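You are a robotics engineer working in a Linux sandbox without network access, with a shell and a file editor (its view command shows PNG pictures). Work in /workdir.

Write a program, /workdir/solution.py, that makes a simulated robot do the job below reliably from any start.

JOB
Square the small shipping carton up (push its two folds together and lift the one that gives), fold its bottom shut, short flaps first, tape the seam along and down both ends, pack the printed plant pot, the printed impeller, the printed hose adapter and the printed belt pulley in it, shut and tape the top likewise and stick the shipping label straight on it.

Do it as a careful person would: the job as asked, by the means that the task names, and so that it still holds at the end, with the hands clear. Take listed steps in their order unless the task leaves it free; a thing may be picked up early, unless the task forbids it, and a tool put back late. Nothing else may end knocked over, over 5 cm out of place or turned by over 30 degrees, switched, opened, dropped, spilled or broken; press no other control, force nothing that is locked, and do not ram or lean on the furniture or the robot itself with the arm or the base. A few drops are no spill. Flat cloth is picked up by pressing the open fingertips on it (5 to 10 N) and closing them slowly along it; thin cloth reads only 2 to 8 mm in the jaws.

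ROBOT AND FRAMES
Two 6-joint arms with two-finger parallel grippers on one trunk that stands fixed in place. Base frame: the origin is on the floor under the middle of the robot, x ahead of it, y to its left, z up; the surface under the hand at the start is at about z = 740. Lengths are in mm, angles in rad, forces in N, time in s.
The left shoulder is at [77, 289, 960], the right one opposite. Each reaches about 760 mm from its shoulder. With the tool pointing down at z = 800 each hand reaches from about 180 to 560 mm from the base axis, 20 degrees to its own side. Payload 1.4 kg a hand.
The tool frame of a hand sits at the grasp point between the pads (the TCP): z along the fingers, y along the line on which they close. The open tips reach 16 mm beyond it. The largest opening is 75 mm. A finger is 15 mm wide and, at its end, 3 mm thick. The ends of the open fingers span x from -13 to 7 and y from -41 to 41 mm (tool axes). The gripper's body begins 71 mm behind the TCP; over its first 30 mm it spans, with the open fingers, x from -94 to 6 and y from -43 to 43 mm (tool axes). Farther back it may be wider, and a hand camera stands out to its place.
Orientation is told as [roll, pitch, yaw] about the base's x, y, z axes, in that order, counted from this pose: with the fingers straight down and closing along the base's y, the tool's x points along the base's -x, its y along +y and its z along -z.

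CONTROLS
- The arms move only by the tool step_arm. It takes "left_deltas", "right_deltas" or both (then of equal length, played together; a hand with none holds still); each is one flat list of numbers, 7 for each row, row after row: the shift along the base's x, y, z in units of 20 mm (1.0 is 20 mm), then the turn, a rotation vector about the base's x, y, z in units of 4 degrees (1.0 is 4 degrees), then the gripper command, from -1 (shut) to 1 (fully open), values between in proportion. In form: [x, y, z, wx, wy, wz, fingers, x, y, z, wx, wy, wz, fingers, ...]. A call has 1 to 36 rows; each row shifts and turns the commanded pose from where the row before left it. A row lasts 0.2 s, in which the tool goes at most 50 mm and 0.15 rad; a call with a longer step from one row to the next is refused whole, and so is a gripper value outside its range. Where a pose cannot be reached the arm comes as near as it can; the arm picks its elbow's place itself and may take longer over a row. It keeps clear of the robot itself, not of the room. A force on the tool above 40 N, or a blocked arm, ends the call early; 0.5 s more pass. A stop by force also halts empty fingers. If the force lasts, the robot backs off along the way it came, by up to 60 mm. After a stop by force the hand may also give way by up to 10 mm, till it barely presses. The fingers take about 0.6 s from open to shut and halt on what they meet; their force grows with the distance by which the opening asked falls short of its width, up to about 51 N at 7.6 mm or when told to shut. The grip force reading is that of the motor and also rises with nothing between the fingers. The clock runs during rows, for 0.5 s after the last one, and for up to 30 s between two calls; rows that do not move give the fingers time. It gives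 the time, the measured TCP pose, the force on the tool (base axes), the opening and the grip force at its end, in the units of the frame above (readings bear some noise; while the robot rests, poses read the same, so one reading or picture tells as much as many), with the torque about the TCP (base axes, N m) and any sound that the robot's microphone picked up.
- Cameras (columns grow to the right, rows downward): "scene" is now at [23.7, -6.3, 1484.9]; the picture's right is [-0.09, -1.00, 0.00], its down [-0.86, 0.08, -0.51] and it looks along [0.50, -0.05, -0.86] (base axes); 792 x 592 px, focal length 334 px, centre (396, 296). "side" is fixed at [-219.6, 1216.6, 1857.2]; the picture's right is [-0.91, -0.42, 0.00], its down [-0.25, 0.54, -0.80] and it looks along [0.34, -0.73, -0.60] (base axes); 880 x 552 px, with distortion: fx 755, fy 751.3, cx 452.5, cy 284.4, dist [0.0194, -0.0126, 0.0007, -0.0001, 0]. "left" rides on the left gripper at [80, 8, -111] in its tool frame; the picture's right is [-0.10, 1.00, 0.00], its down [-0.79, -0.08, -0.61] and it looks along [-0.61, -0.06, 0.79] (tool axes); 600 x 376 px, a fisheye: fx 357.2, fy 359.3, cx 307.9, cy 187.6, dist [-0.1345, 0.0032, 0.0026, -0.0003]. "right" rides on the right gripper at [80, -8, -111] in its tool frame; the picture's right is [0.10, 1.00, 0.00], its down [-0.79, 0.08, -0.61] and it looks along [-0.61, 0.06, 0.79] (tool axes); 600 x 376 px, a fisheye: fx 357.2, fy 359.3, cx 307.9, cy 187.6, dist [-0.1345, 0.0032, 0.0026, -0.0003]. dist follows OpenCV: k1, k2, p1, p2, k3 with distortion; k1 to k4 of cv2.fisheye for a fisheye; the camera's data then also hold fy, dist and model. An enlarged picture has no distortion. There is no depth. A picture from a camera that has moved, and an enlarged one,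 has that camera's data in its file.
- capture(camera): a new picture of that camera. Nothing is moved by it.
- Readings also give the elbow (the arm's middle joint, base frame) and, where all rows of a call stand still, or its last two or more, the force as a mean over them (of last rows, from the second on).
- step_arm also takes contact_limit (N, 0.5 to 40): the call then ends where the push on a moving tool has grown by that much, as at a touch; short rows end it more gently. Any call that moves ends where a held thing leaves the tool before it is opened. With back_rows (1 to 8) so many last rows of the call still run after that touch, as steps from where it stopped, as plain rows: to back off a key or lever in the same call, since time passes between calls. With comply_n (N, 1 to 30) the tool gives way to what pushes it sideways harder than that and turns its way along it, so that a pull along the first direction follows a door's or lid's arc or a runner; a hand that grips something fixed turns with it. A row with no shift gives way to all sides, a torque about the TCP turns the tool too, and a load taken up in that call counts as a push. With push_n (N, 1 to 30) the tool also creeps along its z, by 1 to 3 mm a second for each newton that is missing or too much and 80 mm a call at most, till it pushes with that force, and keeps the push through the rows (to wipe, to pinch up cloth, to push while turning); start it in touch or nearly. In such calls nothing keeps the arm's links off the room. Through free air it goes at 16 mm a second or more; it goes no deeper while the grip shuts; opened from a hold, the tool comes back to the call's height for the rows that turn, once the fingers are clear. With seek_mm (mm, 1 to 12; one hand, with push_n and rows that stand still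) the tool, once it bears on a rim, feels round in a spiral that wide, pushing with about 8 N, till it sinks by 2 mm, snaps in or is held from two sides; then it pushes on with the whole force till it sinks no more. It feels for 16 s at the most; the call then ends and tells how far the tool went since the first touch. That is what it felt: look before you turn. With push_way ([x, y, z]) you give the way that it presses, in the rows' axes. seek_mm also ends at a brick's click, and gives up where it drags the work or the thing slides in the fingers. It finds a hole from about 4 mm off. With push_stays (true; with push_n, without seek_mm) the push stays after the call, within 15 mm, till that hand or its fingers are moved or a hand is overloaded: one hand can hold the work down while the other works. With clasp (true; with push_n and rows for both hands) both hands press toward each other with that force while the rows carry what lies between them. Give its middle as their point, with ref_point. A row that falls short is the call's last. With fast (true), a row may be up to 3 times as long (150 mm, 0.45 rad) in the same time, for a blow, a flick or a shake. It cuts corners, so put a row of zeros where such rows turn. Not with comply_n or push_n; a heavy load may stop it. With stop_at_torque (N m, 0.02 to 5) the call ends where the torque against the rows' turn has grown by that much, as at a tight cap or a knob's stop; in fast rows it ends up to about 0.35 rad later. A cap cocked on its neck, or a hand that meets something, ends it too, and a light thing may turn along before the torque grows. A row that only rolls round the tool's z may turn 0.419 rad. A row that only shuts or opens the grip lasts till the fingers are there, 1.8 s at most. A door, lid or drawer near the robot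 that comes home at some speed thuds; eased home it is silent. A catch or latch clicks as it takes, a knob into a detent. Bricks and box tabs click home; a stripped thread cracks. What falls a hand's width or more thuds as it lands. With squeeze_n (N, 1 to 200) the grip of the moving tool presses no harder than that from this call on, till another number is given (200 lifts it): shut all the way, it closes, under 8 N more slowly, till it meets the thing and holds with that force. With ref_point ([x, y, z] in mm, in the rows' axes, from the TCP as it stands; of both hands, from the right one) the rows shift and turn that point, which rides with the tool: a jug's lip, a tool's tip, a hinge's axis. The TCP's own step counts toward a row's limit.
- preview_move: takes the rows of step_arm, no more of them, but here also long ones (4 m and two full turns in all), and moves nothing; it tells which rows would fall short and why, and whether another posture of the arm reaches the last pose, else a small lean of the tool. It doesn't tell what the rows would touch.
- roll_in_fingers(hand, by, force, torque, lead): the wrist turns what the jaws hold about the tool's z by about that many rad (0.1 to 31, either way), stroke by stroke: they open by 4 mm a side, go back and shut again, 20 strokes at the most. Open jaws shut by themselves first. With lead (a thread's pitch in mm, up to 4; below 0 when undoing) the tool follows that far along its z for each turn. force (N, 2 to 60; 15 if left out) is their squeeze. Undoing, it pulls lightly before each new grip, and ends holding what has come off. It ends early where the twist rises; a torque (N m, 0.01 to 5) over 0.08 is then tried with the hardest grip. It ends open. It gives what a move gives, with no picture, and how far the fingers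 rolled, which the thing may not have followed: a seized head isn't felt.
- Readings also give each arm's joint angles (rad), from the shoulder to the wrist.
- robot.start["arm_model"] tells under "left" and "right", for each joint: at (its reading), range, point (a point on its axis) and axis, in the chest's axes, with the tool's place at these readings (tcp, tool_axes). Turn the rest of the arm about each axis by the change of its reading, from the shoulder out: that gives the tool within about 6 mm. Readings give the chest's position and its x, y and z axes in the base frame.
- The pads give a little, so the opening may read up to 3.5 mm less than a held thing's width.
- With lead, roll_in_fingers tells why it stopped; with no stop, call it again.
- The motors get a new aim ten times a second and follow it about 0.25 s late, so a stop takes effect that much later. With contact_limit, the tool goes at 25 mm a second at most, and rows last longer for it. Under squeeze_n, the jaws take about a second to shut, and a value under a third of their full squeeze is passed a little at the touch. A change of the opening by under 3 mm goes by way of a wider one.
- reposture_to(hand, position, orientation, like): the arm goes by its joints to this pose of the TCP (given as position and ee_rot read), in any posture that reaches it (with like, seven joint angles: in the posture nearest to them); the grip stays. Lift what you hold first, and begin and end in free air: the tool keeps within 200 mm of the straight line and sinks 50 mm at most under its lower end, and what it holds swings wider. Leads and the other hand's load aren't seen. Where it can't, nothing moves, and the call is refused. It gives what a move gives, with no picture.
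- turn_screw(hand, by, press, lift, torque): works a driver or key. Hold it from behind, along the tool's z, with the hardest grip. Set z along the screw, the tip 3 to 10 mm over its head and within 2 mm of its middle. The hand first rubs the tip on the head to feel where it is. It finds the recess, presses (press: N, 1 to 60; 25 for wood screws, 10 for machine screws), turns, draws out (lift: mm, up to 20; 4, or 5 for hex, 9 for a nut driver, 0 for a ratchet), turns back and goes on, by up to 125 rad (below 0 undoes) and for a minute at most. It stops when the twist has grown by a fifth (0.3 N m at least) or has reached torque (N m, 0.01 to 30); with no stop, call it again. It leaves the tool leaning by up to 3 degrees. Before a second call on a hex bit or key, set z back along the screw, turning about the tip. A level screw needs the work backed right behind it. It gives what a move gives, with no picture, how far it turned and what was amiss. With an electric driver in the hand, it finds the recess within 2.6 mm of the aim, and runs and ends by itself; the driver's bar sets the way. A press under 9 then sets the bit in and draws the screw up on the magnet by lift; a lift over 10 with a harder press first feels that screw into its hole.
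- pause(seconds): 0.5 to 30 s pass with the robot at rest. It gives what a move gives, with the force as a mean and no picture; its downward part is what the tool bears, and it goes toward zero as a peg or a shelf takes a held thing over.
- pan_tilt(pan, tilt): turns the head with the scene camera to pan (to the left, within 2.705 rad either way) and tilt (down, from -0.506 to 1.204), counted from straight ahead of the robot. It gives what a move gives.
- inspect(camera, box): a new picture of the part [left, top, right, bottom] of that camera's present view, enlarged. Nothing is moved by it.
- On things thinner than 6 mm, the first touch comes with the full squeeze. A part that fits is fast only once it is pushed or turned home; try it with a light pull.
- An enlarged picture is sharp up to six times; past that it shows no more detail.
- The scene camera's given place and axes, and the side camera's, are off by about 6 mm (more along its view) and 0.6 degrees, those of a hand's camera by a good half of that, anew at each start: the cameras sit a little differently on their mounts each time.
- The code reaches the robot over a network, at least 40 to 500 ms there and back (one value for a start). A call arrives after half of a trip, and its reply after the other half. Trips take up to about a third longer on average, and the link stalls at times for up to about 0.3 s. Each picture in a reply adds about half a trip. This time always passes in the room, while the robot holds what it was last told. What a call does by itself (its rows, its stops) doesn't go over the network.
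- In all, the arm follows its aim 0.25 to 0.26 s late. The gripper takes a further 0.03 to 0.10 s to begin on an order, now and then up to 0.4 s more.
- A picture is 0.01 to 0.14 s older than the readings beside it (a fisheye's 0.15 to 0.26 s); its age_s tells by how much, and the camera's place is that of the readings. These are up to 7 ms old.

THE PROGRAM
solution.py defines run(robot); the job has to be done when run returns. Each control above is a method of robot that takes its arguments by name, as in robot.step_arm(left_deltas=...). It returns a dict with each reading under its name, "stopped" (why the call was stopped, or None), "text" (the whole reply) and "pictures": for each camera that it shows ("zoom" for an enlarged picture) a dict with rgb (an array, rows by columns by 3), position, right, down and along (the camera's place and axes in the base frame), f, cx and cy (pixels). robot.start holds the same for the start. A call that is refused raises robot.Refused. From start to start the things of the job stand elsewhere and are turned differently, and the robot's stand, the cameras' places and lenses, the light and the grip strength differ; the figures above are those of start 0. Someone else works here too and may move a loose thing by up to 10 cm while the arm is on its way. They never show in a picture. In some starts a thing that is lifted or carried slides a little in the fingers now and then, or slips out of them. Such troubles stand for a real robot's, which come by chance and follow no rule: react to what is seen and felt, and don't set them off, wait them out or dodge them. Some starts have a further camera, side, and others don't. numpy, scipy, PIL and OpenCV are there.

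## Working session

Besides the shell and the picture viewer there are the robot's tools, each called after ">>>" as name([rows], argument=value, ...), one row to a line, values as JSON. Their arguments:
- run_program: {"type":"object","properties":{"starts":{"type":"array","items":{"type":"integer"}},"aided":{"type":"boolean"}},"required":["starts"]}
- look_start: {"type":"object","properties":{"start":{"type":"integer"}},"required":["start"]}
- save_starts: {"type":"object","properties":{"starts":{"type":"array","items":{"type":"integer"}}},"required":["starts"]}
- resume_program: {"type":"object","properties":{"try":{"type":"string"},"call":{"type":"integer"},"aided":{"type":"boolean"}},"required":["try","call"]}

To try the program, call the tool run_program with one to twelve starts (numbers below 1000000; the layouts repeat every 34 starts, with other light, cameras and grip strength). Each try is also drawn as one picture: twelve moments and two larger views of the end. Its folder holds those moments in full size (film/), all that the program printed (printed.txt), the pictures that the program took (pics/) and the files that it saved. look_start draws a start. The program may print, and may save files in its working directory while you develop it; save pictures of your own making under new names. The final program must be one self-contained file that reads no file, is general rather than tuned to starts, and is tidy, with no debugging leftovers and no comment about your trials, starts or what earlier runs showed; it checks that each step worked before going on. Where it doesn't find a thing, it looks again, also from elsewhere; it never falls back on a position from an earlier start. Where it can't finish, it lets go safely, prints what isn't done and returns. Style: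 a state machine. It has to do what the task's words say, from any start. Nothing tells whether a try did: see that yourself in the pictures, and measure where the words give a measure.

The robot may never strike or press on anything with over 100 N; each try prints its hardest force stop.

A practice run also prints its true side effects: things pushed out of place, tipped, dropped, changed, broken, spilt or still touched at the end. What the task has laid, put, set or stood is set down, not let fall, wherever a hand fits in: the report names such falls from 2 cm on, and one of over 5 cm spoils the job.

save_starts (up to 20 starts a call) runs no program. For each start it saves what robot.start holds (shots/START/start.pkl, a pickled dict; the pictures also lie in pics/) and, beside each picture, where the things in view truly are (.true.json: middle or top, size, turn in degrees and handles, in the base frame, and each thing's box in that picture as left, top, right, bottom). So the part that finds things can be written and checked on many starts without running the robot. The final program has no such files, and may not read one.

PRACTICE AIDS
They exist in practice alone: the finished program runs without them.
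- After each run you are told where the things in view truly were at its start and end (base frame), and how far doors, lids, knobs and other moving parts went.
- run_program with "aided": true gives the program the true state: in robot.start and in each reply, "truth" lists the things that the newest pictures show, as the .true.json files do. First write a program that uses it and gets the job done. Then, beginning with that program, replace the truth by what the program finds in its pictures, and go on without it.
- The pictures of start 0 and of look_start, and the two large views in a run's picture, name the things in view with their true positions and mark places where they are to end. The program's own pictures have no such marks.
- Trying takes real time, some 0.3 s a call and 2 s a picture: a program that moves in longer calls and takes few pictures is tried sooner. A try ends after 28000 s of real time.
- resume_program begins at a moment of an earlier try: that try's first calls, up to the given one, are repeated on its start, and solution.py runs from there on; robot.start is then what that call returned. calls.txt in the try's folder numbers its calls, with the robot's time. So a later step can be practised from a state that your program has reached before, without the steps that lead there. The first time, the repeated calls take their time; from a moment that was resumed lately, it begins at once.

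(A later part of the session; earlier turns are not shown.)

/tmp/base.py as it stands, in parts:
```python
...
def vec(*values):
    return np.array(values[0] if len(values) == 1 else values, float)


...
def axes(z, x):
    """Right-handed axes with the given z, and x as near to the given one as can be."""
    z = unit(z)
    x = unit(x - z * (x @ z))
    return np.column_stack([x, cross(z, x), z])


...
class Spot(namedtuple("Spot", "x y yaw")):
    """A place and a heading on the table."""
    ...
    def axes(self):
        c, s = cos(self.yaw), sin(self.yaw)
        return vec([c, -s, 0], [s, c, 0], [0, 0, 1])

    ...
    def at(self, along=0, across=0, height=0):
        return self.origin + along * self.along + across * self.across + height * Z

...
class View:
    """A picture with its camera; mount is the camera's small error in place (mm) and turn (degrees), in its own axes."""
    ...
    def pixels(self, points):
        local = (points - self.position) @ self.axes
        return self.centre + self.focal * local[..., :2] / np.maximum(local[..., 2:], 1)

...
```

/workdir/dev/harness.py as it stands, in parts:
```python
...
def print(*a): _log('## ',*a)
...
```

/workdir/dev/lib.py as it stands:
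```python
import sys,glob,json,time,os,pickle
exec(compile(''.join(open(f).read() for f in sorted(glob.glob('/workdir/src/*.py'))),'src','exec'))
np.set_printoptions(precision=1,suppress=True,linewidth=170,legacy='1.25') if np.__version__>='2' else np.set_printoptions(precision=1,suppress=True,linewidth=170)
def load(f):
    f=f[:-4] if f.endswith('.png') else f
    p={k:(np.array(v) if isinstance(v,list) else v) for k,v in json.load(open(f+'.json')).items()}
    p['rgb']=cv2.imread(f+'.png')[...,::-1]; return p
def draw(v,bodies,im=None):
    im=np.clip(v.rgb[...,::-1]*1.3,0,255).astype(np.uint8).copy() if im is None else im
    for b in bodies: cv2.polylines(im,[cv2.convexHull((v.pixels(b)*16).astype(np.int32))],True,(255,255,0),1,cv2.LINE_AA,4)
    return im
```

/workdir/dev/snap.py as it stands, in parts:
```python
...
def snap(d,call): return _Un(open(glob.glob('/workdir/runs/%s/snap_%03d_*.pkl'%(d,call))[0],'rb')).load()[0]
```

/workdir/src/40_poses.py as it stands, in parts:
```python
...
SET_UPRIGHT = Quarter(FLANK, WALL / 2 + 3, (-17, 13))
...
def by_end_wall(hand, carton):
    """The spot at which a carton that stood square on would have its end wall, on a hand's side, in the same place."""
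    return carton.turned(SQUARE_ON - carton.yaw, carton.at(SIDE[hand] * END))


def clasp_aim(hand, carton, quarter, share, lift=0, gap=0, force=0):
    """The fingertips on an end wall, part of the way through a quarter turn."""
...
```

View /workdir/view/b.png

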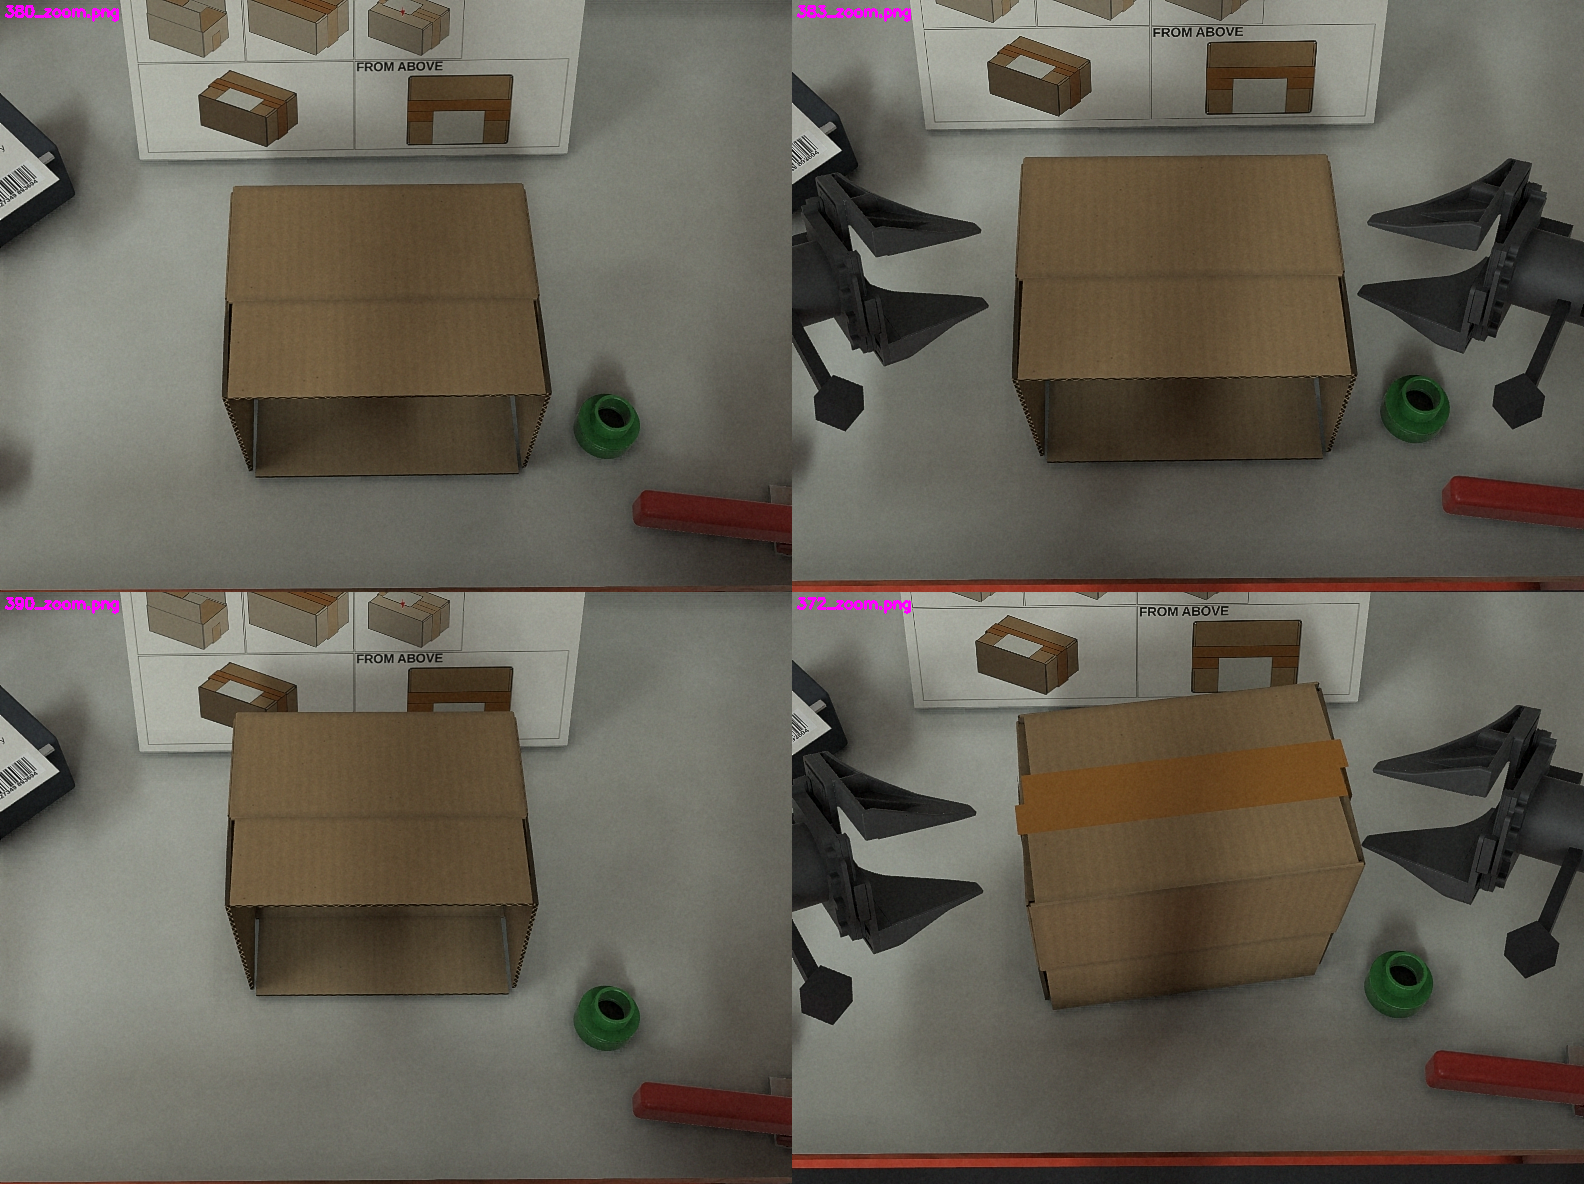

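View /workdir/view/a.png

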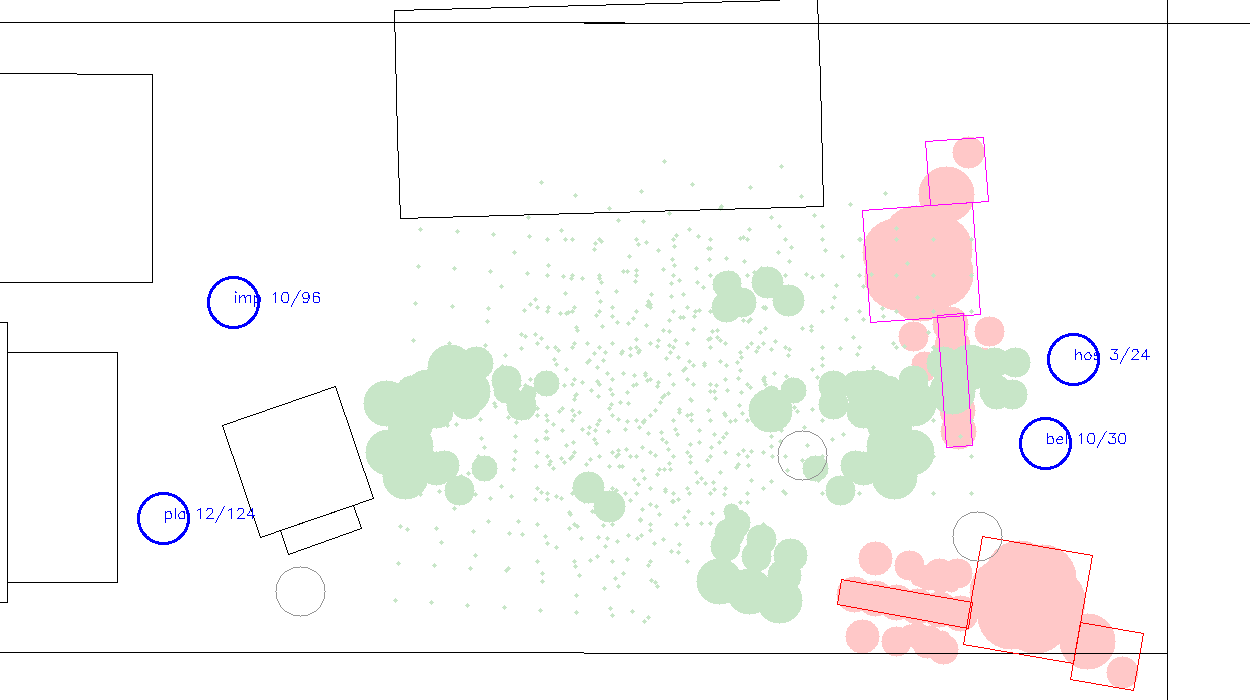

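```bash
cd /workdir && cat src/30_arms.py; cat dev/snap.py; ls runs/122_start40/*.pkl | tail -12
```

```text
# ---------------------------------------------------------------- the arms

LOWEST = vec(-2.583, -1.536, .035, -1.536, .035, -2.059)
HIGHEST = vec(3.019, 2.059, 3.054, 1.536, 3.107, 2.059)
STIFFNESS = vec(80, 80, 80, 10, 10, 10)                     # N m per rad
MOST_LEAD = (40.0, 3.0)                                     # mm, and mm per N: an arm whose command leads by much more counts as blocked
UPPER_ARM, FOREARM, FOREARM_BEND = 264.0, math.hypot(245, 60), math.atan2(60, 245)
DOWN = np.diag([-1.0, 1.0, -1.0])
REST = np.radians([0, -30, 100, 35, 90, 0])
TIP = 16.0
SHUT, WIDE = 0.0, 75.0


class Aim(namedtuple("Aim", "position axes loads opening", defaults=((), None))):
    """Where the tool is to be, the (force, point) pairs that it is to exert there, and how far its fingers open."""

    @property
    def tip(self):
        return self.position + TIP * self.axes[:, 2]

    def shifted(self, shift):
        return Aim(self.position + shift, self.axes, tuple((force, at + shift) for force, at in self.loads), self.opening)

    def back(self, distance):
        return self.free().shifted(-distance * self.axes[:, 2])

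    def free(self):
        return self._replace(loads=())

    def pushing(self, force, at=None):
        return self._replace(loads=self.loads + ((force, self.tip if at is None else at),))

    def eased(self, share):
        return self._replace(loads=tuple((share * force, at) for force, at in self.loads))

    def opened(self, opening):
        return self._replace(opening=opening)


def fingertip(point, tool, opening=None):
    return Aim(point - TIP * tool[:, 2], tool, (), opening)


# What a hand carries, in the tool's frame: spheres round it, its weight and where that acts.
Burden = namedtuple("Burden", "spheres weight centre")


def joints(hand, aim):
    """The joint angles for an aim, and how far it lies inside the arm's reach, roughly in mm."""
    side, x, z = SIDE[hand], aim.axes[:, 0], aim.axes[:, 2]
    wrist = aim.position - 166.3 * z - 44 * x - (60, 300 * side, 960)
    swing = math.atan2(wrist[1], wrist[0])
    out = vec(math.cos(swing), math.sin(swing), 0)
    yaw = math.asin(max(-1.0, min(1.0, z[1] * out[0] - z[0] * out[1])))
    pitch = (math.atan2(-z[2], z @ out) + math.pi / 2) % (2 * math.pi) - math.pi / 2
    ahead, up = wrist @ out - 20 - 74 * math.cos(pitch), wrist[2] + 74 * math.sin(pitch)
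    span = math.hypot(ahead, up)
    bend = math.acos(max(-1.0, min(1.0, (span ** 2 - UPPER_ARM ** 2 - FOREARM ** 2) / (2 * UPPER_ARM * FOREARM))))
    shoulder = math.atan2(ahead, up) - math.atan2(FOREARM * math.sin(bend), UPPER_ARM + FOREARM * math.cos(bend))
    elbow = bend + FOREARM_BEND
    under = -math.sin(pitch) * out - math.cos(pitch) * Z
    roll = math.atan2(x @ cross(z, under), x @ under)
    q = vec(-side * swing, shoulder, elbow, pitch - shoulder - elbow + math.pi / 2, math.pi / 2 + side * yaw, -side * roll)
    return q, min(200 * min((q - LOWEST).min(), (HIGHEST - q).min()), UPPER_ARM + FOREARM - span)


def links(hand, q):
    """The tool's pose at joint angles, with a point on each joint's axis, those axes, and the forearm's start."""
    side = SIDE[hand]
    out = vec(math.cos(q[0]), -side * math.sin(q[0]), 0)
    left = vec(-out[1], out[0], 0)
    fore, pitch = q[1] + q[2] - math.pi / 2, q[1] + q[2] + q[3] - math.pi / 2
    base = vec(60, 300 * side, 960)
    shoulder = base + 20 * out
    elbow = shoulder + UPPER_ARM * (math.sin(q[1]) * out + math.cos(q[1]) * Z)
    forward, over = math.cos(fore) * out - math.sin(fore) * Z, math.sin(fore) * out + math.cos(fore) * Z
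    knuckle = elbow + 245 * forward + 60 * over
    straight, up = math.cos(pitch) * out - math.sin(pitch) * Z, math.sin(pitch) * out + math.cos(pitch) * Z
    wrist = knuckle + 74 * straight
    yaw, roll = side * (q[4] - math.pi / 2), -side * q[5]
    z = math.cos(yaw) * straight + math.sin(yaw) * left
    y = math.cos(yaw) * left - math.sin(yaw) * straight
    x, y = math.sin(roll) * y - math.cos(roll) * up, math.cos(roll) * y + math.sin(roll) * up
    tool = Aim(wrist + 166.3 * z + 44 * x, np.column_stack([x, y, z]))
    points, turns = vec(base, shoulder, elbow, knuckle, wrist, wrist), vec(-side * Z, left, left, left, side * up, -side * z)
    return tool, points, turns, elbow + 50 * forward + 60 * over


def hand_spheres(opening):
    fingers = [(x, side * (opening / 2 + y), z, r) for side in (1, -1) for x, y, z, r in
               ((-3, 0, 8, 8), (-12, 2, -12, 13), (-8, 8, -45, 15), (-40, 11, -42, 15), (-72, 12, -58, 17))]
    return np.vstack([beads((-44, 0, -166), (-44, 0, -105), 32, 3), beads((10, 0, -110), (62, 0, -112), 10, 4), [(80, 0, -113, 22)],
                      [(x, y, -86, 23) for x in (-75, -44, -12) for y in (-24, 24)], fingers])


def arm_spheres(hand, q, opening=SHUT, burden=None):
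    """Spheres round an arm, from the shoulder out, its hand and what that carries."""
    tool, (_, shoulder, elbow, knuckle, wrist, _), turns, forearm = links(hand, q)
    share = np.arange(6)[:, None] / 5
    centres = np.vstack([shoulder + share[1:] * (elbow - shoulder), forearm + share * (knuckle - forearm),
                         (knuckle + wrist) / 2, wrist, wrist + 50 * SIDE[hand] * turns[4]])
    held = HAND_SPHERES[round(opening / 5)]
    held = held.copy() if burden is None else np.vstack([held, burden.spheres])
    held[:, :3] = tool.position + held[:, :3] @ tool.axes.T
    return np.vstack([np.column_stack([centres, ARM_RADII]), held])


ARM_RADII = vec([36, 36, 36, 40, 42] + [38] * 6 + [40, 33, 34])
HAND_SPHERES = [hand_spheres(opening) for opening in range(0, 80, 5)]


def within_reach(hand, aim):
    """The aim, leaning about its fingertips as far as the wrist's range asks for, and rolled a little if need be."""
    for _ in range(5):
        q = joints(hand, aim)[0]
        pitch, _, roll = (q - np.clip(q, LOWEST + .025, HIGHEST - .025))[3:]
        excess = vec(.5 * pitch, 0, roll * (abs(roll) < .15))
        if norm(excess) < .0015:
            break
        axes = Rotation.from_rotvec(-excess @ links(hand, q)[2][3:]).as_matrix() @ aim.axes
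        aim = aim._replace(position=aim.tip - TIP * axes[:, 2], axes=axes)
    return aim


def command_for(hand, aim, burden=None):
    """The pose to command so that the soft joints, giving way to the loads, bring the tool to the aim."""
    loads = aim.loads + (((burden.weight * Z, aim.position + aim.axes @ burden.centre),) if burden else ())
    if not loads:
        return aim
    q = joints(hand, aim)[0]
    nominal, points, turns, _ = links(hand, q)
    give = sum((np.cross(at - points, force) * turns).sum(1) for force, at in loads) / 1000 / STIFFNESS
    excess = norm(links(hand, q + give)[0].position - nominal.position) - MOST_LEAD[1] * norm(sum(force for force, _ in loads))
    bent = links(hand, q + give * MOST_LEAD[0] / max(excess, MOST_LEAD[0]))[0]
    return Aim(aim.position + bent.position - nominal.position, bent.axes)


def find_route(start, goal, room, wanted=28):
    """Joint angles that lead from start to goal, by two growing trees; room(q) is the clearance there."""
    ends = [(q, room(q) - 3) for q in (start, goal)]

    def is_free(a, b):
        count = math.ceil(np.abs(b - a).max() / .045) + 1
        for share in sorted(np.linspace(0, 1, count), key=lambda s: abs(s - .5)):
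            q = a + share * (b - a)
            if room(q) < min(wanted, *(spare + 60 * np.abs(q - end).max() for end, spare in ends)):
                return False
        return True

    if is_free(start, goal):
        return [goal]
    random = np.random.default_rng()
    trees = [[[start]], [[goal]]]
    for attempt in range(1500):
        grown, other = trees[attempt % 2], trees[1 - attempt % 2]
        target = start + random.random() * (goal - start) + random.normal(size=6) * .6 * min(1.5, .4 + attempt / 100) - vec(0, .3, 0, 0, 0, 0)
        target = np.clip(target, LOWEST + vec(1.2, .4, .5, .1, .3, .05), HIGHEST - vec(1.6, .3, .4, .1, .3, .05))
        branch = min(grown, key=lambda path: norm(path[-1] - target))
        target = branch[-1] + (target - branch[-1]) * min(1, .7 / norm(target - branch[-1]))
        if not is_free(branch[-1], target):
            continue
        grown.append(branch + [target])
        meeting = min(other, key=lambda path: norm(path[-1] - target))
        if is_free(target, meeting[-1]):
            path = (grown[-1] + meeting[::-1])[::1 if attempt % 2 == 0 else -1]
            short = [start]
            while len(path) > 1:
                path = path[next(i for i in range(len(path) - 1, 0, -1) if i == 1 or is_free(path[0], path[i])):]
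                short.append(path[0])
            return short[1:]
    return None


class Arms:
    """Moves the two arms and keeps track of what they were last told."""

    def __init__(self, robot):
        self.robot = robot
        self.reading = robot.start
        self.burden = dict.fromkeys(HANDS)
        self.opening = {hand: self.width(hand) for hand in HANDS}
        self.aim = {hand: self.pose(hand) for hand in HANDS}
        self.command = dict(self.aim)
        self.sounds = []

    def pose(self, hand):
        return Aim(vec(self.reading[hand + "_position"]), Rotation.from_euler("xyz", self.reading[hand + "_ee_rot"]).as_matrix() @ DOWN)

    def width(self, hand):
        return float(self.reading[hand + "_gripper_width"])

    def spheres(self, hand):
        return arm_spheres(hand, joints(hand, self.pose(hand))[0], max(0, min(WIDE, self.width(hand))), self.burden[hand])

    def room_for(self, hand, aim):
        """How far an arm at an aim keeps from the other one as that was last told, which is what the robot goes by."""
        other = OTHER[hand]
        return separation(arm_spheres(hand, joints(hand, aim)[0]), arm_spheres(other, joints(other, self.command[other])[0], self.opening[other]))

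    def note(self, reply):
        self.reading = reply
        self.sounds += [line for line in reply["text"].splitlines() if line.startswith("heard")]

    def heard(self, sound):
        return any(sound in line for line in self.sounds)

    def pause(self, seconds):
        self.note(self.robot.pause(seconds=seconds))

    def move(self, speed=25, turn=7, squeeze=None, again=True, **ways):
        """Plays aims (one or a list for each hand) together, at so many mm and degrees a row at the most."""
        ways = {hand: way if isinstance(way, list) else [way] for hand, way in ways.items()}
        rows = {hand: [] for hand in ways}
        for aims in zip(*ways.values()):
            deltas = {}
            for hand, aim in zip(ways, aims):
                before, after = self.command[hand], within_reach(hand, command_for(hand, aim, self.burden[hand]))
                deltas[hand] = (after.position - before.position, turn_between(before.axes, after.axes))
                self.aim[hand], self.command[hand] = aim, after
                self.opening[hand] = self.opening[hand] if aim.opening is None else aim.opening
            count = max(1, *(math.ceil(max(norm(shift) / speed, norm(angle) / turn)) for shift, angle in deltas.values()))
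            for hand, (shift, angle) in deltas.items():
                rows[hand] += [[*shift / count / 20, *angle / count / 4, self.opening[hand] / WIDE * 2 - 1]] * count
        try:
            self.play(rows, **({"squeeze_n": squeeze} if squeeze else {}))
        except Trouble as trouble:      # friction may hide a push, so that a pressing arm counts as blocked
            if not again or "blocked" not in str(trouble) or not any(way[-1].loads for way in ways.values()) or len(rows[hand]) > 36:
                raise
            self.move(8, 4, again=False, **{hand: ways[hand][-1].eased(.85) if hand in ways else self.aim[hand] for hand in HANDS})

    def play(self, rows, **options):
        idle = {hand: self.pose(hand) for hand in HANDS if hand not in rows}
        for first in range(0, len(next(iter(rows.values()))), 36):
            try:
                self.note(self.robot.step_arm(**{hand + "_deltas": [float(v) for row in rows[hand][first:first + 36] for v in row]
                                                 for hand in rows}, **options))
                if self.reading["stopped"]:         # a stop tells both arms to stay where they are
                    self.command.update(idle)
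                fault = self.reading["stopped"] or ("out of reach" in self.reading["text"] and "a pose was out of reach")
            except self.robot.Refused as refusal:
                fault = str(refusal)
            if fault:
                for hand in rows:
                    self.aim[hand] = self.command[hand] = self.pose(hand)
                raise Trouble(f"the move ended early: {fault}")

    def fingers(self, hand, opening, squeeze=200):
        """Opens or shuts the fingers and gives their width."""
        self.move(squeeze=squeeze, **{hand: self.aim[hand].opened(opening)})
        return self.width(hand)

    def beyond(self, hand, aim, point=None):
        """How far a point that rides with the tool, by default its tip, is from where the aim puts it."""
        point, pose = aim.tip if point is None else point, self.pose(hand)
        return pose.position + pose.axes @ aim.axes.T @ (point - aim.position) - point

    def touch(self, most=30, **feelers):
        """Feels along a way from an aim, for each hand (aim, way), till the tool bears on something.

        The command leads by a little more than friction makes the tool lag, and a tool that does not follow it is in touch.
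        Gives how far along the way that is.
        """
        depths, leads, lags = dict.fromkeys(feelers, 0.0), dict.fromkeys(feelers, 10.0), dict.fromkeys(feelers, 11.0)
        for step in range(18):
            self.move(4, **{hand: aim.free().shifted((depths[hand] + leads[hand]) * way) for hand, (aim, way) in feelers.items()})
            found = {hand: self.beyond(hand, aim) @ way for hand, (aim, way) in feelers.items()}
            if step and all(abs(found[hand] - depths[hand]) < 2.5 for hand in feelers):
                return found
            if max(found.values()) > most:
                break
            lags = {hand: min(lags[hand], depths[hand] + leads[hand] - found[hand]) for hand in feelers}
            depths, leads = found, {hand: max(10, lag + 6) for hand, lag in lags.items()}
        raise Trouble("nothing was felt where it should be")

    def settle(self, hand):
        """Takes out what the tool, in free air, has come to rest off its aim."""
        aim = self.aim[hand]
        error = aim.position - self.pose(hand).position
        if norm(error) > 2:
            self.move(**{hand: aim.shifted(.8 * error)})

    def resync(self, hand):
        """Tells the arm its command afresh and in full, since a stop leaves it open what it was last told."""
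        command = self.command[hand]
        with suppress(self.robot.Refused):
            self.note(self.robot.reposture_to(hand=hand, position=command.position.tolist(), like=list(self.reading[hand + "_joint angles"]),
                                              orientation=Rotation.from_matrix(command.axes @ DOWN).as_euler("xyz").tolist()))

    def travel(self, obstacles, speed=36, **goals):
        """Brings hands to their aims through free air, round the obstacles and each other."""
        here = {hand: joints(hand, self.pose(hand))[0] for hand in HANDS}
        ways = {}
        for hand, goal in goals.items():
            q, spare = joints(hand, within_reach(hand, goal))
            if spare < 0:
                raise Trouble(f"the {hand} hand cannot reach {goal.position.round()}")
            other = OTHER[hand]
            beside = arm_spheres(other, here[other], self.opening[other], self.burden[other])

            def room(angles):
                spheres = arm_spheres(hand, angles, WIDE if goal.opening else self.opening[hand], self.burden[hand])
                wrist = spheres[12]
                return min(clearance(spheres, obstacles + TRUNK), separation(spheres, beside) - 20,
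                           math.hypot(wrist[0] - 60, wrist[1] - 300 * SIDE[hand]) - 70 if wrist[0] > 0 else -1)

            route = find_route(np.clip(here[hand], LOWEST, HIGHEST), q, room)
            if route is None:
                raise Trouble(f"no way found for the {hand} arm")
            ways[hand], here[hand] = self.spread(hand, [here[hand]] + route, speed), q
        if len(ways) == 2:
            count = max(map(len, ways.values()))
            both = {hand: way + way[-1:] * (count - len(way)) for hand, way in ways.items()}
            shapes = [[arm_spheres(hand, q, WIDE, self.burden[hand]) for q in both[hand]] for hand in HANDS]
            turns = [both] if min(map(separation, *shapes)) > 50 else [{hand: way} for hand, way in ways.items()]
        else:
            turns = [ways]
        for together in turns:
            self.move(48, 8.4, **{hand: [links(hand, q)[0].opened(goals[hand].opening) for q in way[:-1]] + [goals[hand]]
                                  for hand, way in together.items()})

    @staticmethod
    def spread(hand, route, speed):
        """One set of joint angles a row along a route, slower at its corners and ends."""
        rows = []
        for a, b in zip(route, route[1:]):
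            poses = [links(hand, q)[0] for q in np.linspace(a, b, 9)]
            count = 8 * max(max(norm(p.position - o.position) / speed, norm(turn_between(o.axes, p.axes)) / (speed / 4.7))
                            for o, p in zip(poses, poses[1:]))
            pace = np.r_[.5, np.ones(max(0, math.ceil(count - 1))), .5]
            rows += [a + share * (b - a) for share in np.cumsum(pace) / pace.sum()]
        return rows


def rest_aim(hand):
    return links(hand, REST)[0]


# snap(run_dir, name) -> job with a dummy robot
exec(open('/workdir/dev/lib.py').read())
class _Un(pickle.Unpickler):
    def persistent_load(s,k): return None if k=='robot' else globals()[k[6:]] if k[0]=='c' else next(p for p in PARTS if p.name==k[5:])
def snap(d,call): return _Un(open(glob.glob('/workdir/runs/%s/snap_%03d_*.pkl'%(d,call))[0],'rb')).load()[0]
runs/122_start40/snap_316_check_tape.pkl
runs/122_start40/snap_318_turn_over.pkl
runs/122_start40/snap_327_turn_over.pkl
runs/122_start40/snap_337_turn_over.pkl
runs/122_start40/snap_347_turn_over.pkl
runs/122_start40/snap_357_turn_over.pkl
runs/122_start40/snap_367_turn_over.pkl
runs/122_start40/snap_377_turn_over.pkl
runs/122_start40/snap_387_turn_over.pkl
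runs/122_start40/snap_397_turn_over.pkl
runs/122_start40/snap_407_turn_over.pkl
runs/122_start40/snap_417_turn_over.pkl
```

```bash
cd /workdir && cat src/10_things.py; sed -n 1,110p src/20_vision.py
```

```text
# ---------------------------------------------------------------- the shapes of things, each in its own frame

class Box:
    """An obstacle: a box between two corners, in the frame of a spot, optionally leaning back."""

    def __init__(self, spot, low, high, lean=0):
        self.axes = spot.axes @ rot(Y, lean)
        self.centre = spot.origin + self.axes @ (vec(low) + vec(high)) / 2
        self.half = (vec(high) - vec(low)) / 2

    def corners(self):
        return self.centre + corners(-self.half, self.half) @ self.axes.T


def clearance(spheres, boxes):
    """The least distance between the spheres and the boxes; negative where they overlap."""
    if not boxes:
        return 999.0
    local = (spheres[:, :3] - vec([b.centre for b in boxes])[:, None]) @ vec([b.axes for b in boxes])
    out = np.abs(local) - vec([b.half for b in boxes])[:, None]
    distance = np.sqrt((np.maximum(out, 0) ** 2).sum(2)) + np.minimum(out.max(2), 0)
    return float((distance - spheres[:, 3]).min())


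def separation(a, b):
    """The least distance between two sets of spheres."""
    return float((np.sqrt(((a[:, None, :3] - b[:, :3]) ** 2).sum(2)) - a[:, None, 3] - b[:, 3]).min())


ORIGIN = Spot(0, 0, 0)
PLATE_BACK, PLATE_FRONT, PLATE_SIDE, PLATE_TOP = -72.6, 153.7, 408.2, 893.0
TRUNK = [Box(ORIGIN, (PLATE_BACK, -PLATE_SIDE, 85), (PLATE_FRONT, PLATE_SIDE, PLATE_TOP - TABLE)),
         Box(ORIGIN, (-70, -30, 0), (-10, 30, 700)), Box(ORIGIN, (-70, -70, 690), (50, 70, 850))]

# A part is a stack of drums (radius, bottom, top); it is gripped with the fingertips at grip height.
Part = namedtuple("Part", "name colour hand drums grip")
POT = Part("plant pot", "purple", "left", ((20.5, 0, 8), (23, 8, 17), (25.5, 17, 40), (24, 40, 48)), 22)
IMPELLER = Part("impeller", "red", "left", ((27, 0, 4), (25, 4, 20), (8, 20, 26)), 3)
ADAPTER = Part("hose adapter", "green", "right", ((22.5, 0, 18), (25, 18, 22), (16, 22, 38)), 6)
PULLEY = Part("belt pulley", "yellow", "right", ((23, 0, 3), (20, 3, 19), (23, 19, 22)), 6)
PARTS = (IMPELLER, PULLEY, ADAPTER, POT)


def part_size(part):
    return max(d[0] for d in part.drums), part.drums[-1][2]


def part_box(part, spot):
    radius, height = part_size(part)
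    return Box(spot, (-radius, -radius, 0), (radius, radius, height))


# The tape gun lies on its side, x towards its roller; its own frame has z = 0 in the middle of the tape's width.
GUN_HALF = 29.0
GUN_ROLL = drum(33, 11, 51, -23, 26)
GUN_HANDLE = corners((-149, -26, -16), (-25, -8, 13))
GUN_ROLLER = drum(140, -49, 11, -24, 24)
ROLLER = vec(142, -51, 0)
ROLLER_END = ring(142, -51, 25, 11)
GUN_TAPE = np.vstack([drum(142, -51, 12, -23, 24), drum(66, 20, 8, -23, 24)])
GUN_SPHERES = np.vstack([beads((-138, -17, 0), (-30, -17, 0), 18, 6), np.c_[ring(33, 11, 0, 24, 6), np.full(6, 34)],
                         [(100, -22, 0, 28), (140, -47, -14, 16), (140, -47, 14, 16)]])


def gun_boxes(spot):
    return [Box(spot, (-153, -30, 0), (-20, -4, 48)), Box(spot, (-22, -47, 0), (90, 63, 60)),
            Box(spot, (90, -63, 0), (154, -5, 58))]


# The feeder's x points to the label's free end.
FEEDER = corners((-59, -60, 0), (59, 60, 75))
LABEL_LENGTH, LABEL_WIDTH, LABEL_HEIGHT, LABEL_AHEAD = 114.0, 76.0, 75.0, 26.0
LABEL = corners((-LABEL_LENGTH / 2, -LABEL_WIDTH / 2, 0), (LABEL_LENGTH / 2, LABEL_WIDTH / 2, 0))


def feeder_boxes(spot):
    return [Box(spot, (-59, -60, 0), (59, 60, 76)), Box(spot, (59, -39, 60), (84, 39, 78))]


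# The instruction board leans back along its x; it is known by its brown pictures (to the left, up, radius).
BOARD_LEAN = 25
BOARD_PICTURES = ((148, 226, 28), (50, 228, 32), (-48, 228, 30), (-147, 228, 33), (148, 140, 35), (50, 142, 38),
                  (-49, 132, 34), (100, 52, 39), (-99, 50, 42))


def board_pictures(spot, grown=0):
    return [spot.put(ring(up, left, 0, radius + grown)[:, ::-1] @ rot(Y, BOARD_LEAN).T) for left, up, radius in BOARD_PICTURES]


def board_box(spot):
    return Box(spot, (0, -212, 0), (90, 212, 300), BOARD_LEAN)


# The carton's x runs along its seam. Flat, its spot is the middle of the lower long wall.
END, FLANK, WALL, FLAP = 113.0, 77.0, 104.0, 75.0
TUBE = WALL / 2 + FLAP
UPSIDE_DOWN, UPRIGHT = 181.0, 108.0       # the height of the shut upper face, standing on the open flaps or on the bottom
FLAT_LOW, FLAT_HIGH, FLAT_SLOT = vec(-261, -TUBE, 0), vec(111, TUBE, 11), -42.0


def lying_shape(skew):
    """The carton on its long wall, with the end walls at an angle: 0 is flat and 90 is square."""
    top = vec(-150 * cos(skew), 0, max(150 * sin(skew) + 3, 11))
    low = corners((-END + 1, -TUBE, 0), (END - 1, TUBE, 0))[::2]
    return np.vstack([low, low + top])


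def tube_shape(skew):
    """The carton on an open end, with the end walls at an angle to the long ones."""
    return corners((-END, -FLANK, 0), (END, FLANK, 2 * TUBE)) @ vec(X, (cos(skew), sin(skew), 0), Z)


def standing_shape(top, flaps=()):
    """The walls, and the upper flaps (left, right, near, far) folded in by their angles."""
    bodies = [corners((-END, -FLANK, 0), (END, FLANK, top - 3))]
    for angle, out, hinge, width in zip(flaps, (X, -X, Y, -Y), (END - 3, END - 3, FLANK, FLANK), (71, 71, 110, 110)):
        edge = hinge * out + (top - 4) * Z + width * np.outer((1, -1), cross(Z, out))
        bodies.append(np.vstack([edge, edge + FLAP * (cos(angle) * Z - sin(angle) * out)]))
    return bodies


def room_boxes(bench):
    """The walls, the door beside the bench with its frame, and the next job's things beyond the yellow line."""
    return [Box(bench, (-900, -1200, -200), (700, -1010, 900)), Box(bench, (-900, -1200, -200), (-80, -905, 900)),
            Box(bench, (-190, -1200, -200), (-75, -883, 900)),
            Box(bench, (630, -1200, -200), (800, 900, 900)), Box(bench, (70, 40, 0), (300, 150, 45)),
            Box(bench, (50, 150, 0), (330, 700, 95)), Box(Spot(*bench.at(370, -220)[:2], bench.yaw), (0, -215, 0), (90, 215, 300), BOARD_LEAN)]


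def table_box(bench):
    return Box(bench, (0, -1010, -40), (630, 900, 0))


def cloud(spot, low, high):
    """Points, as spheres of no size, that fill the lower and the upper face of a box."""
    x, y = (np.linspace(a, b, math.ceil((b - a) / 38) + 1) for a, b in zip(low[:2], high[:2]))
    return spot.put(np.stack(np.meshgrid(x, y, (low[2], high[2]), [0.]), -1).reshape(-1, 4))


# ---------------------------------------------------------------- pictures

# Colours after white balance: hue from, hue to, saturation from, to, brightness from, to (the table's is 1).
COLOURS = {"purple": (245, 295, .3, 1, .08, 2), "red": (345, 12, .42, 1, .12, 2), "green": (95, 160, .3, 1, .08, 2),
           "yellow": (38, 58, .5, 1, .2, 2), "orange": (18, 37, .56, 1, .15, 2), "brown": (18, 44, .2, .56, .12, 1.6),
           "card": (18, 44, .2, 1, .1, 1.8), "pink": (345, 18, .15, .42, .12, 2),
           "black": (0, 360, 0, 1, 0, .22), "slate": (0, 360, 0, .3, 0, .55),
           "grey": (0, 360, 0, .14, .42, 2), "paper": (0, 360, 0, .17, .6, 2),
           "tan": (18, 52, .1, 1, .1, 1.8), "navy": (195, 255, .1, .55, .08, .8), "vivid": (0, 360, .28, 1, 0, 2)}


class View:
    """A picture with its camera; mount is the camera's small error in place (mm) and turn (degrees), in its own axes."""

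    def __init__(self, picture, mount=np.zeros(6), white=None):
        given = np.column_stack([picture[k] for k in ("right", "down", "along")])
        self.position = vec(picture["position"]) + given @ mount[:3]
        self.axes = given @ Rotation.from_rotvec(np.radians(mount[3:])).as_matrix()
        self.focal = vec(picture["f"], picture.get("fy", picture["f"]))
        self.centre = vec(picture["cx"], picture["cy"]) - .5
        self.rgb = np.asarray(picture["rgb"], np.float32)
        self.size = self.rgb.shape[:2]
        self.white = white
        self.seen = np.ones(self.size, np.uint8)
        self.hsv = None

    def pixels(self, points):
        local = (points - self.position) @ self.axes
        return self.centre + self.focal * local[..., :2] / np.maximum(local[..., 2:], 1)

    def on_level(self, pixels, z):
        slopes = (np.asarray(pixels, float) - self.centre) / self.focal
        rays = slopes @ self.axes[:, :2].T + self.axes[:, 2]
        return self.position + rays * (z - self.position[2]) / rays[..., 2:]

    def sample(self, image, points):
        """The image's values where the points (rows by columns by 3) show; NaN outside of it."""
        at = self.pixels(points).astype(np.float32)
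        return cv2.remap(np.asarray(image, np.float32), at[..., 0], at[..., 1], cv2.INTER_LINEAR, borderValue=(np.nan,) * 3)

    def find_white(self):
        """The table's colour: the middle one of the bright, colourless pixels that show the table's level."""
        grid = np.stack(np.meshgrid(np.arange(200., 750, 8), np.arange(-450., 450, 8), [TABLE]), -1)[:, :, 0]
        colours = self.sample(self.rgb, grid).reshape(-1, 3)
        colours = colours[np.isfinite(colours).all(1)]
        plain = colours[colours.min(1) > .72 * colours.max(1)]
        if len(plain) < 20:
            return np.full(3, 140, np.float32)
        return np.median(plain[plain.sum(1) > .6 * np.percentile(plain.sum(1), 85)], 0)

    def colour(self, *names):
        if self.hsv is None:
            white = self.find_white() if self.white is None else self.white
            self.hsv = cv2.split(cv2.cvtColor(cv2.GaussianBlur(self.rgb, (0, 0), .7) / white, cv2.COLOR_RGB2HSV))
        hue, saturation, value = self.hsv
        mask = np.zeros(self.size, bool)
        for h0, h1, s0, s1, v0, v1 in (COLOURS[name] for name in names):
            mask |= ((hue - h0) % 360 <= (h1 - h0 if h1 > h0 else h1 + 360 - h0)) & (saturation >= s0) & (saturation <= s1) \
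                & (value >= v0) & (value <= v1)
        return mask

    def silhouette(self, bodies):
        """The mask of some convex bodies, each given by its points."""
        mask = np.zeros(self.size, np.uint8)
        for body in bodies:
            hull = cv2.convexHull(np.clip(self.pixels(body) * 16, -1e6, 1e6).astype(np.int32))
            cv2.fillConvexPoly(mask, hull, 1, cv2.LINE_8, 4)
        return mask

    def hide(self, bodies):
        self.seen[self.silhouette(bodies) > 0] = 0

    def hide_spheres(self, spheres, grown=10):
        depths = (spheres[:, :3] - self.position) @ self.axes[:, 2]
        for (u, v), depth, radius in zip(self.pixels(spheres[:, :3]), depths, spheres[:, 3]):
            if depth > 60 and abs(u) + abs(v) < 1e4:
                stretch = math.hypot(1, norm((vec(u, v) - self.centre) / self.focal))
                cv2.circle(self.seen, (int(u), int(v)), int((radius + grown) * stretch * self.focal[0] / depth), 0, -1)

    def evidence(self, mask, neutral=None):
        """+1 where the mask is set, -1 where it is not, and 0 where nothing can be told."""
        votes = np.where(mask, 1, -1).astype(np.float32) * self.seen
        return votes if neutral is None else votes * (mask | ~neutral)

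    def blobs(self, mask, z, least_area):
        """The middles of the mask's patches on a level, largest first."""
        _, _, stats, middles = cv2.connectedComponentsWithStats((mask & (self.seen > 0)).astype(np.uint8))
        found = []
        for area, middle in sorted(zip(stats[1:, 4], map(tuple, middles[1:])), reverse=True)[:30]:
            point = self.on_level(middle, z)
            if area * (norm(point - self.position) / self.focal[0]) ** 2 > least_area:
                found.append(point)
        return found


class Match:
    """Fits a model to a picture. The model gives, for its parameters, a list of convex bodies for each evidence."""

    def __init__(self, view, model, *evidences):
        self.view, self.model, self.evidences = view, model, evidences

    def score(self, values):
        return sum(cv2.mean(evidence, mask)[0] * cv2.countNonZero(mask)
                   for evidence, mask in zip(self.evidences, map(self.view.silhouette, self.model(values))))

    def best(self, guesses, step):
        values = vec(max(guesses, key=self.score))
        for scale in (1, .3):
            simplex = np.vstack([values, values + np.diag(vec(step) * scale)])
            values = minimize(lambda v: -self.score(v), values, method="Nelder-Mead",
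```

```bash
cd /workdir && cat > /tmp/t.py <<'E'
exec(open('/workdir/dev/snap.py').read())
import json
j=snap('122_start40',337)
f='/workdir/runs/122_start40/pics/383_zoom'
d=json.load(open(f+'.json')); d['rgb']=cv2.imread(f+'.png')[...,::-1]
v=View(d,j.eyes.mount if hasattr(j.eyes,'mount') else np.zeros(6))
im=cv2.resize(cv2.imread(f+'.png'),None,fx=2,fy=2)
c=Spot(417,-38,91)
def P(p): return tuple(int(x) for x in 2*v.pixels(vec(p))+1)
for s in (1,-1):
  for a in (-51,54,-126): cv2.line(im,P(c.at(s*113,a,0)),P(c.at(s*113,a,154)),(255,255,0),1)
for hand,pos in (('left',(397,100,856)),('right',(406,-180,860))):
    a=clasp_aim(hand,by_end_wall(hand,c),SET_UPRIGHT,0,25,24); print(a.position)
    for s in (1,-1):
        p=vec(pos)+a.axes@vec(-3,s*31,16); print(hand,s,((p-c.origin)@c.axes).round()); cv2.circle(im,P(p),5,(0,0,255),1)
cv2.imwrite('/workdir/view/a.png',im)
E
python3 /tmp/t.py
```

```text
[390.3 112.6 858.6]
left 1 [126.  21.  83.]
left -1 [126.  -5. 139.]
[ 394.3 -188.6  858.6]
right 1 [-130.  -10.  143.]
right -1 [-130.   16.   87.]
```

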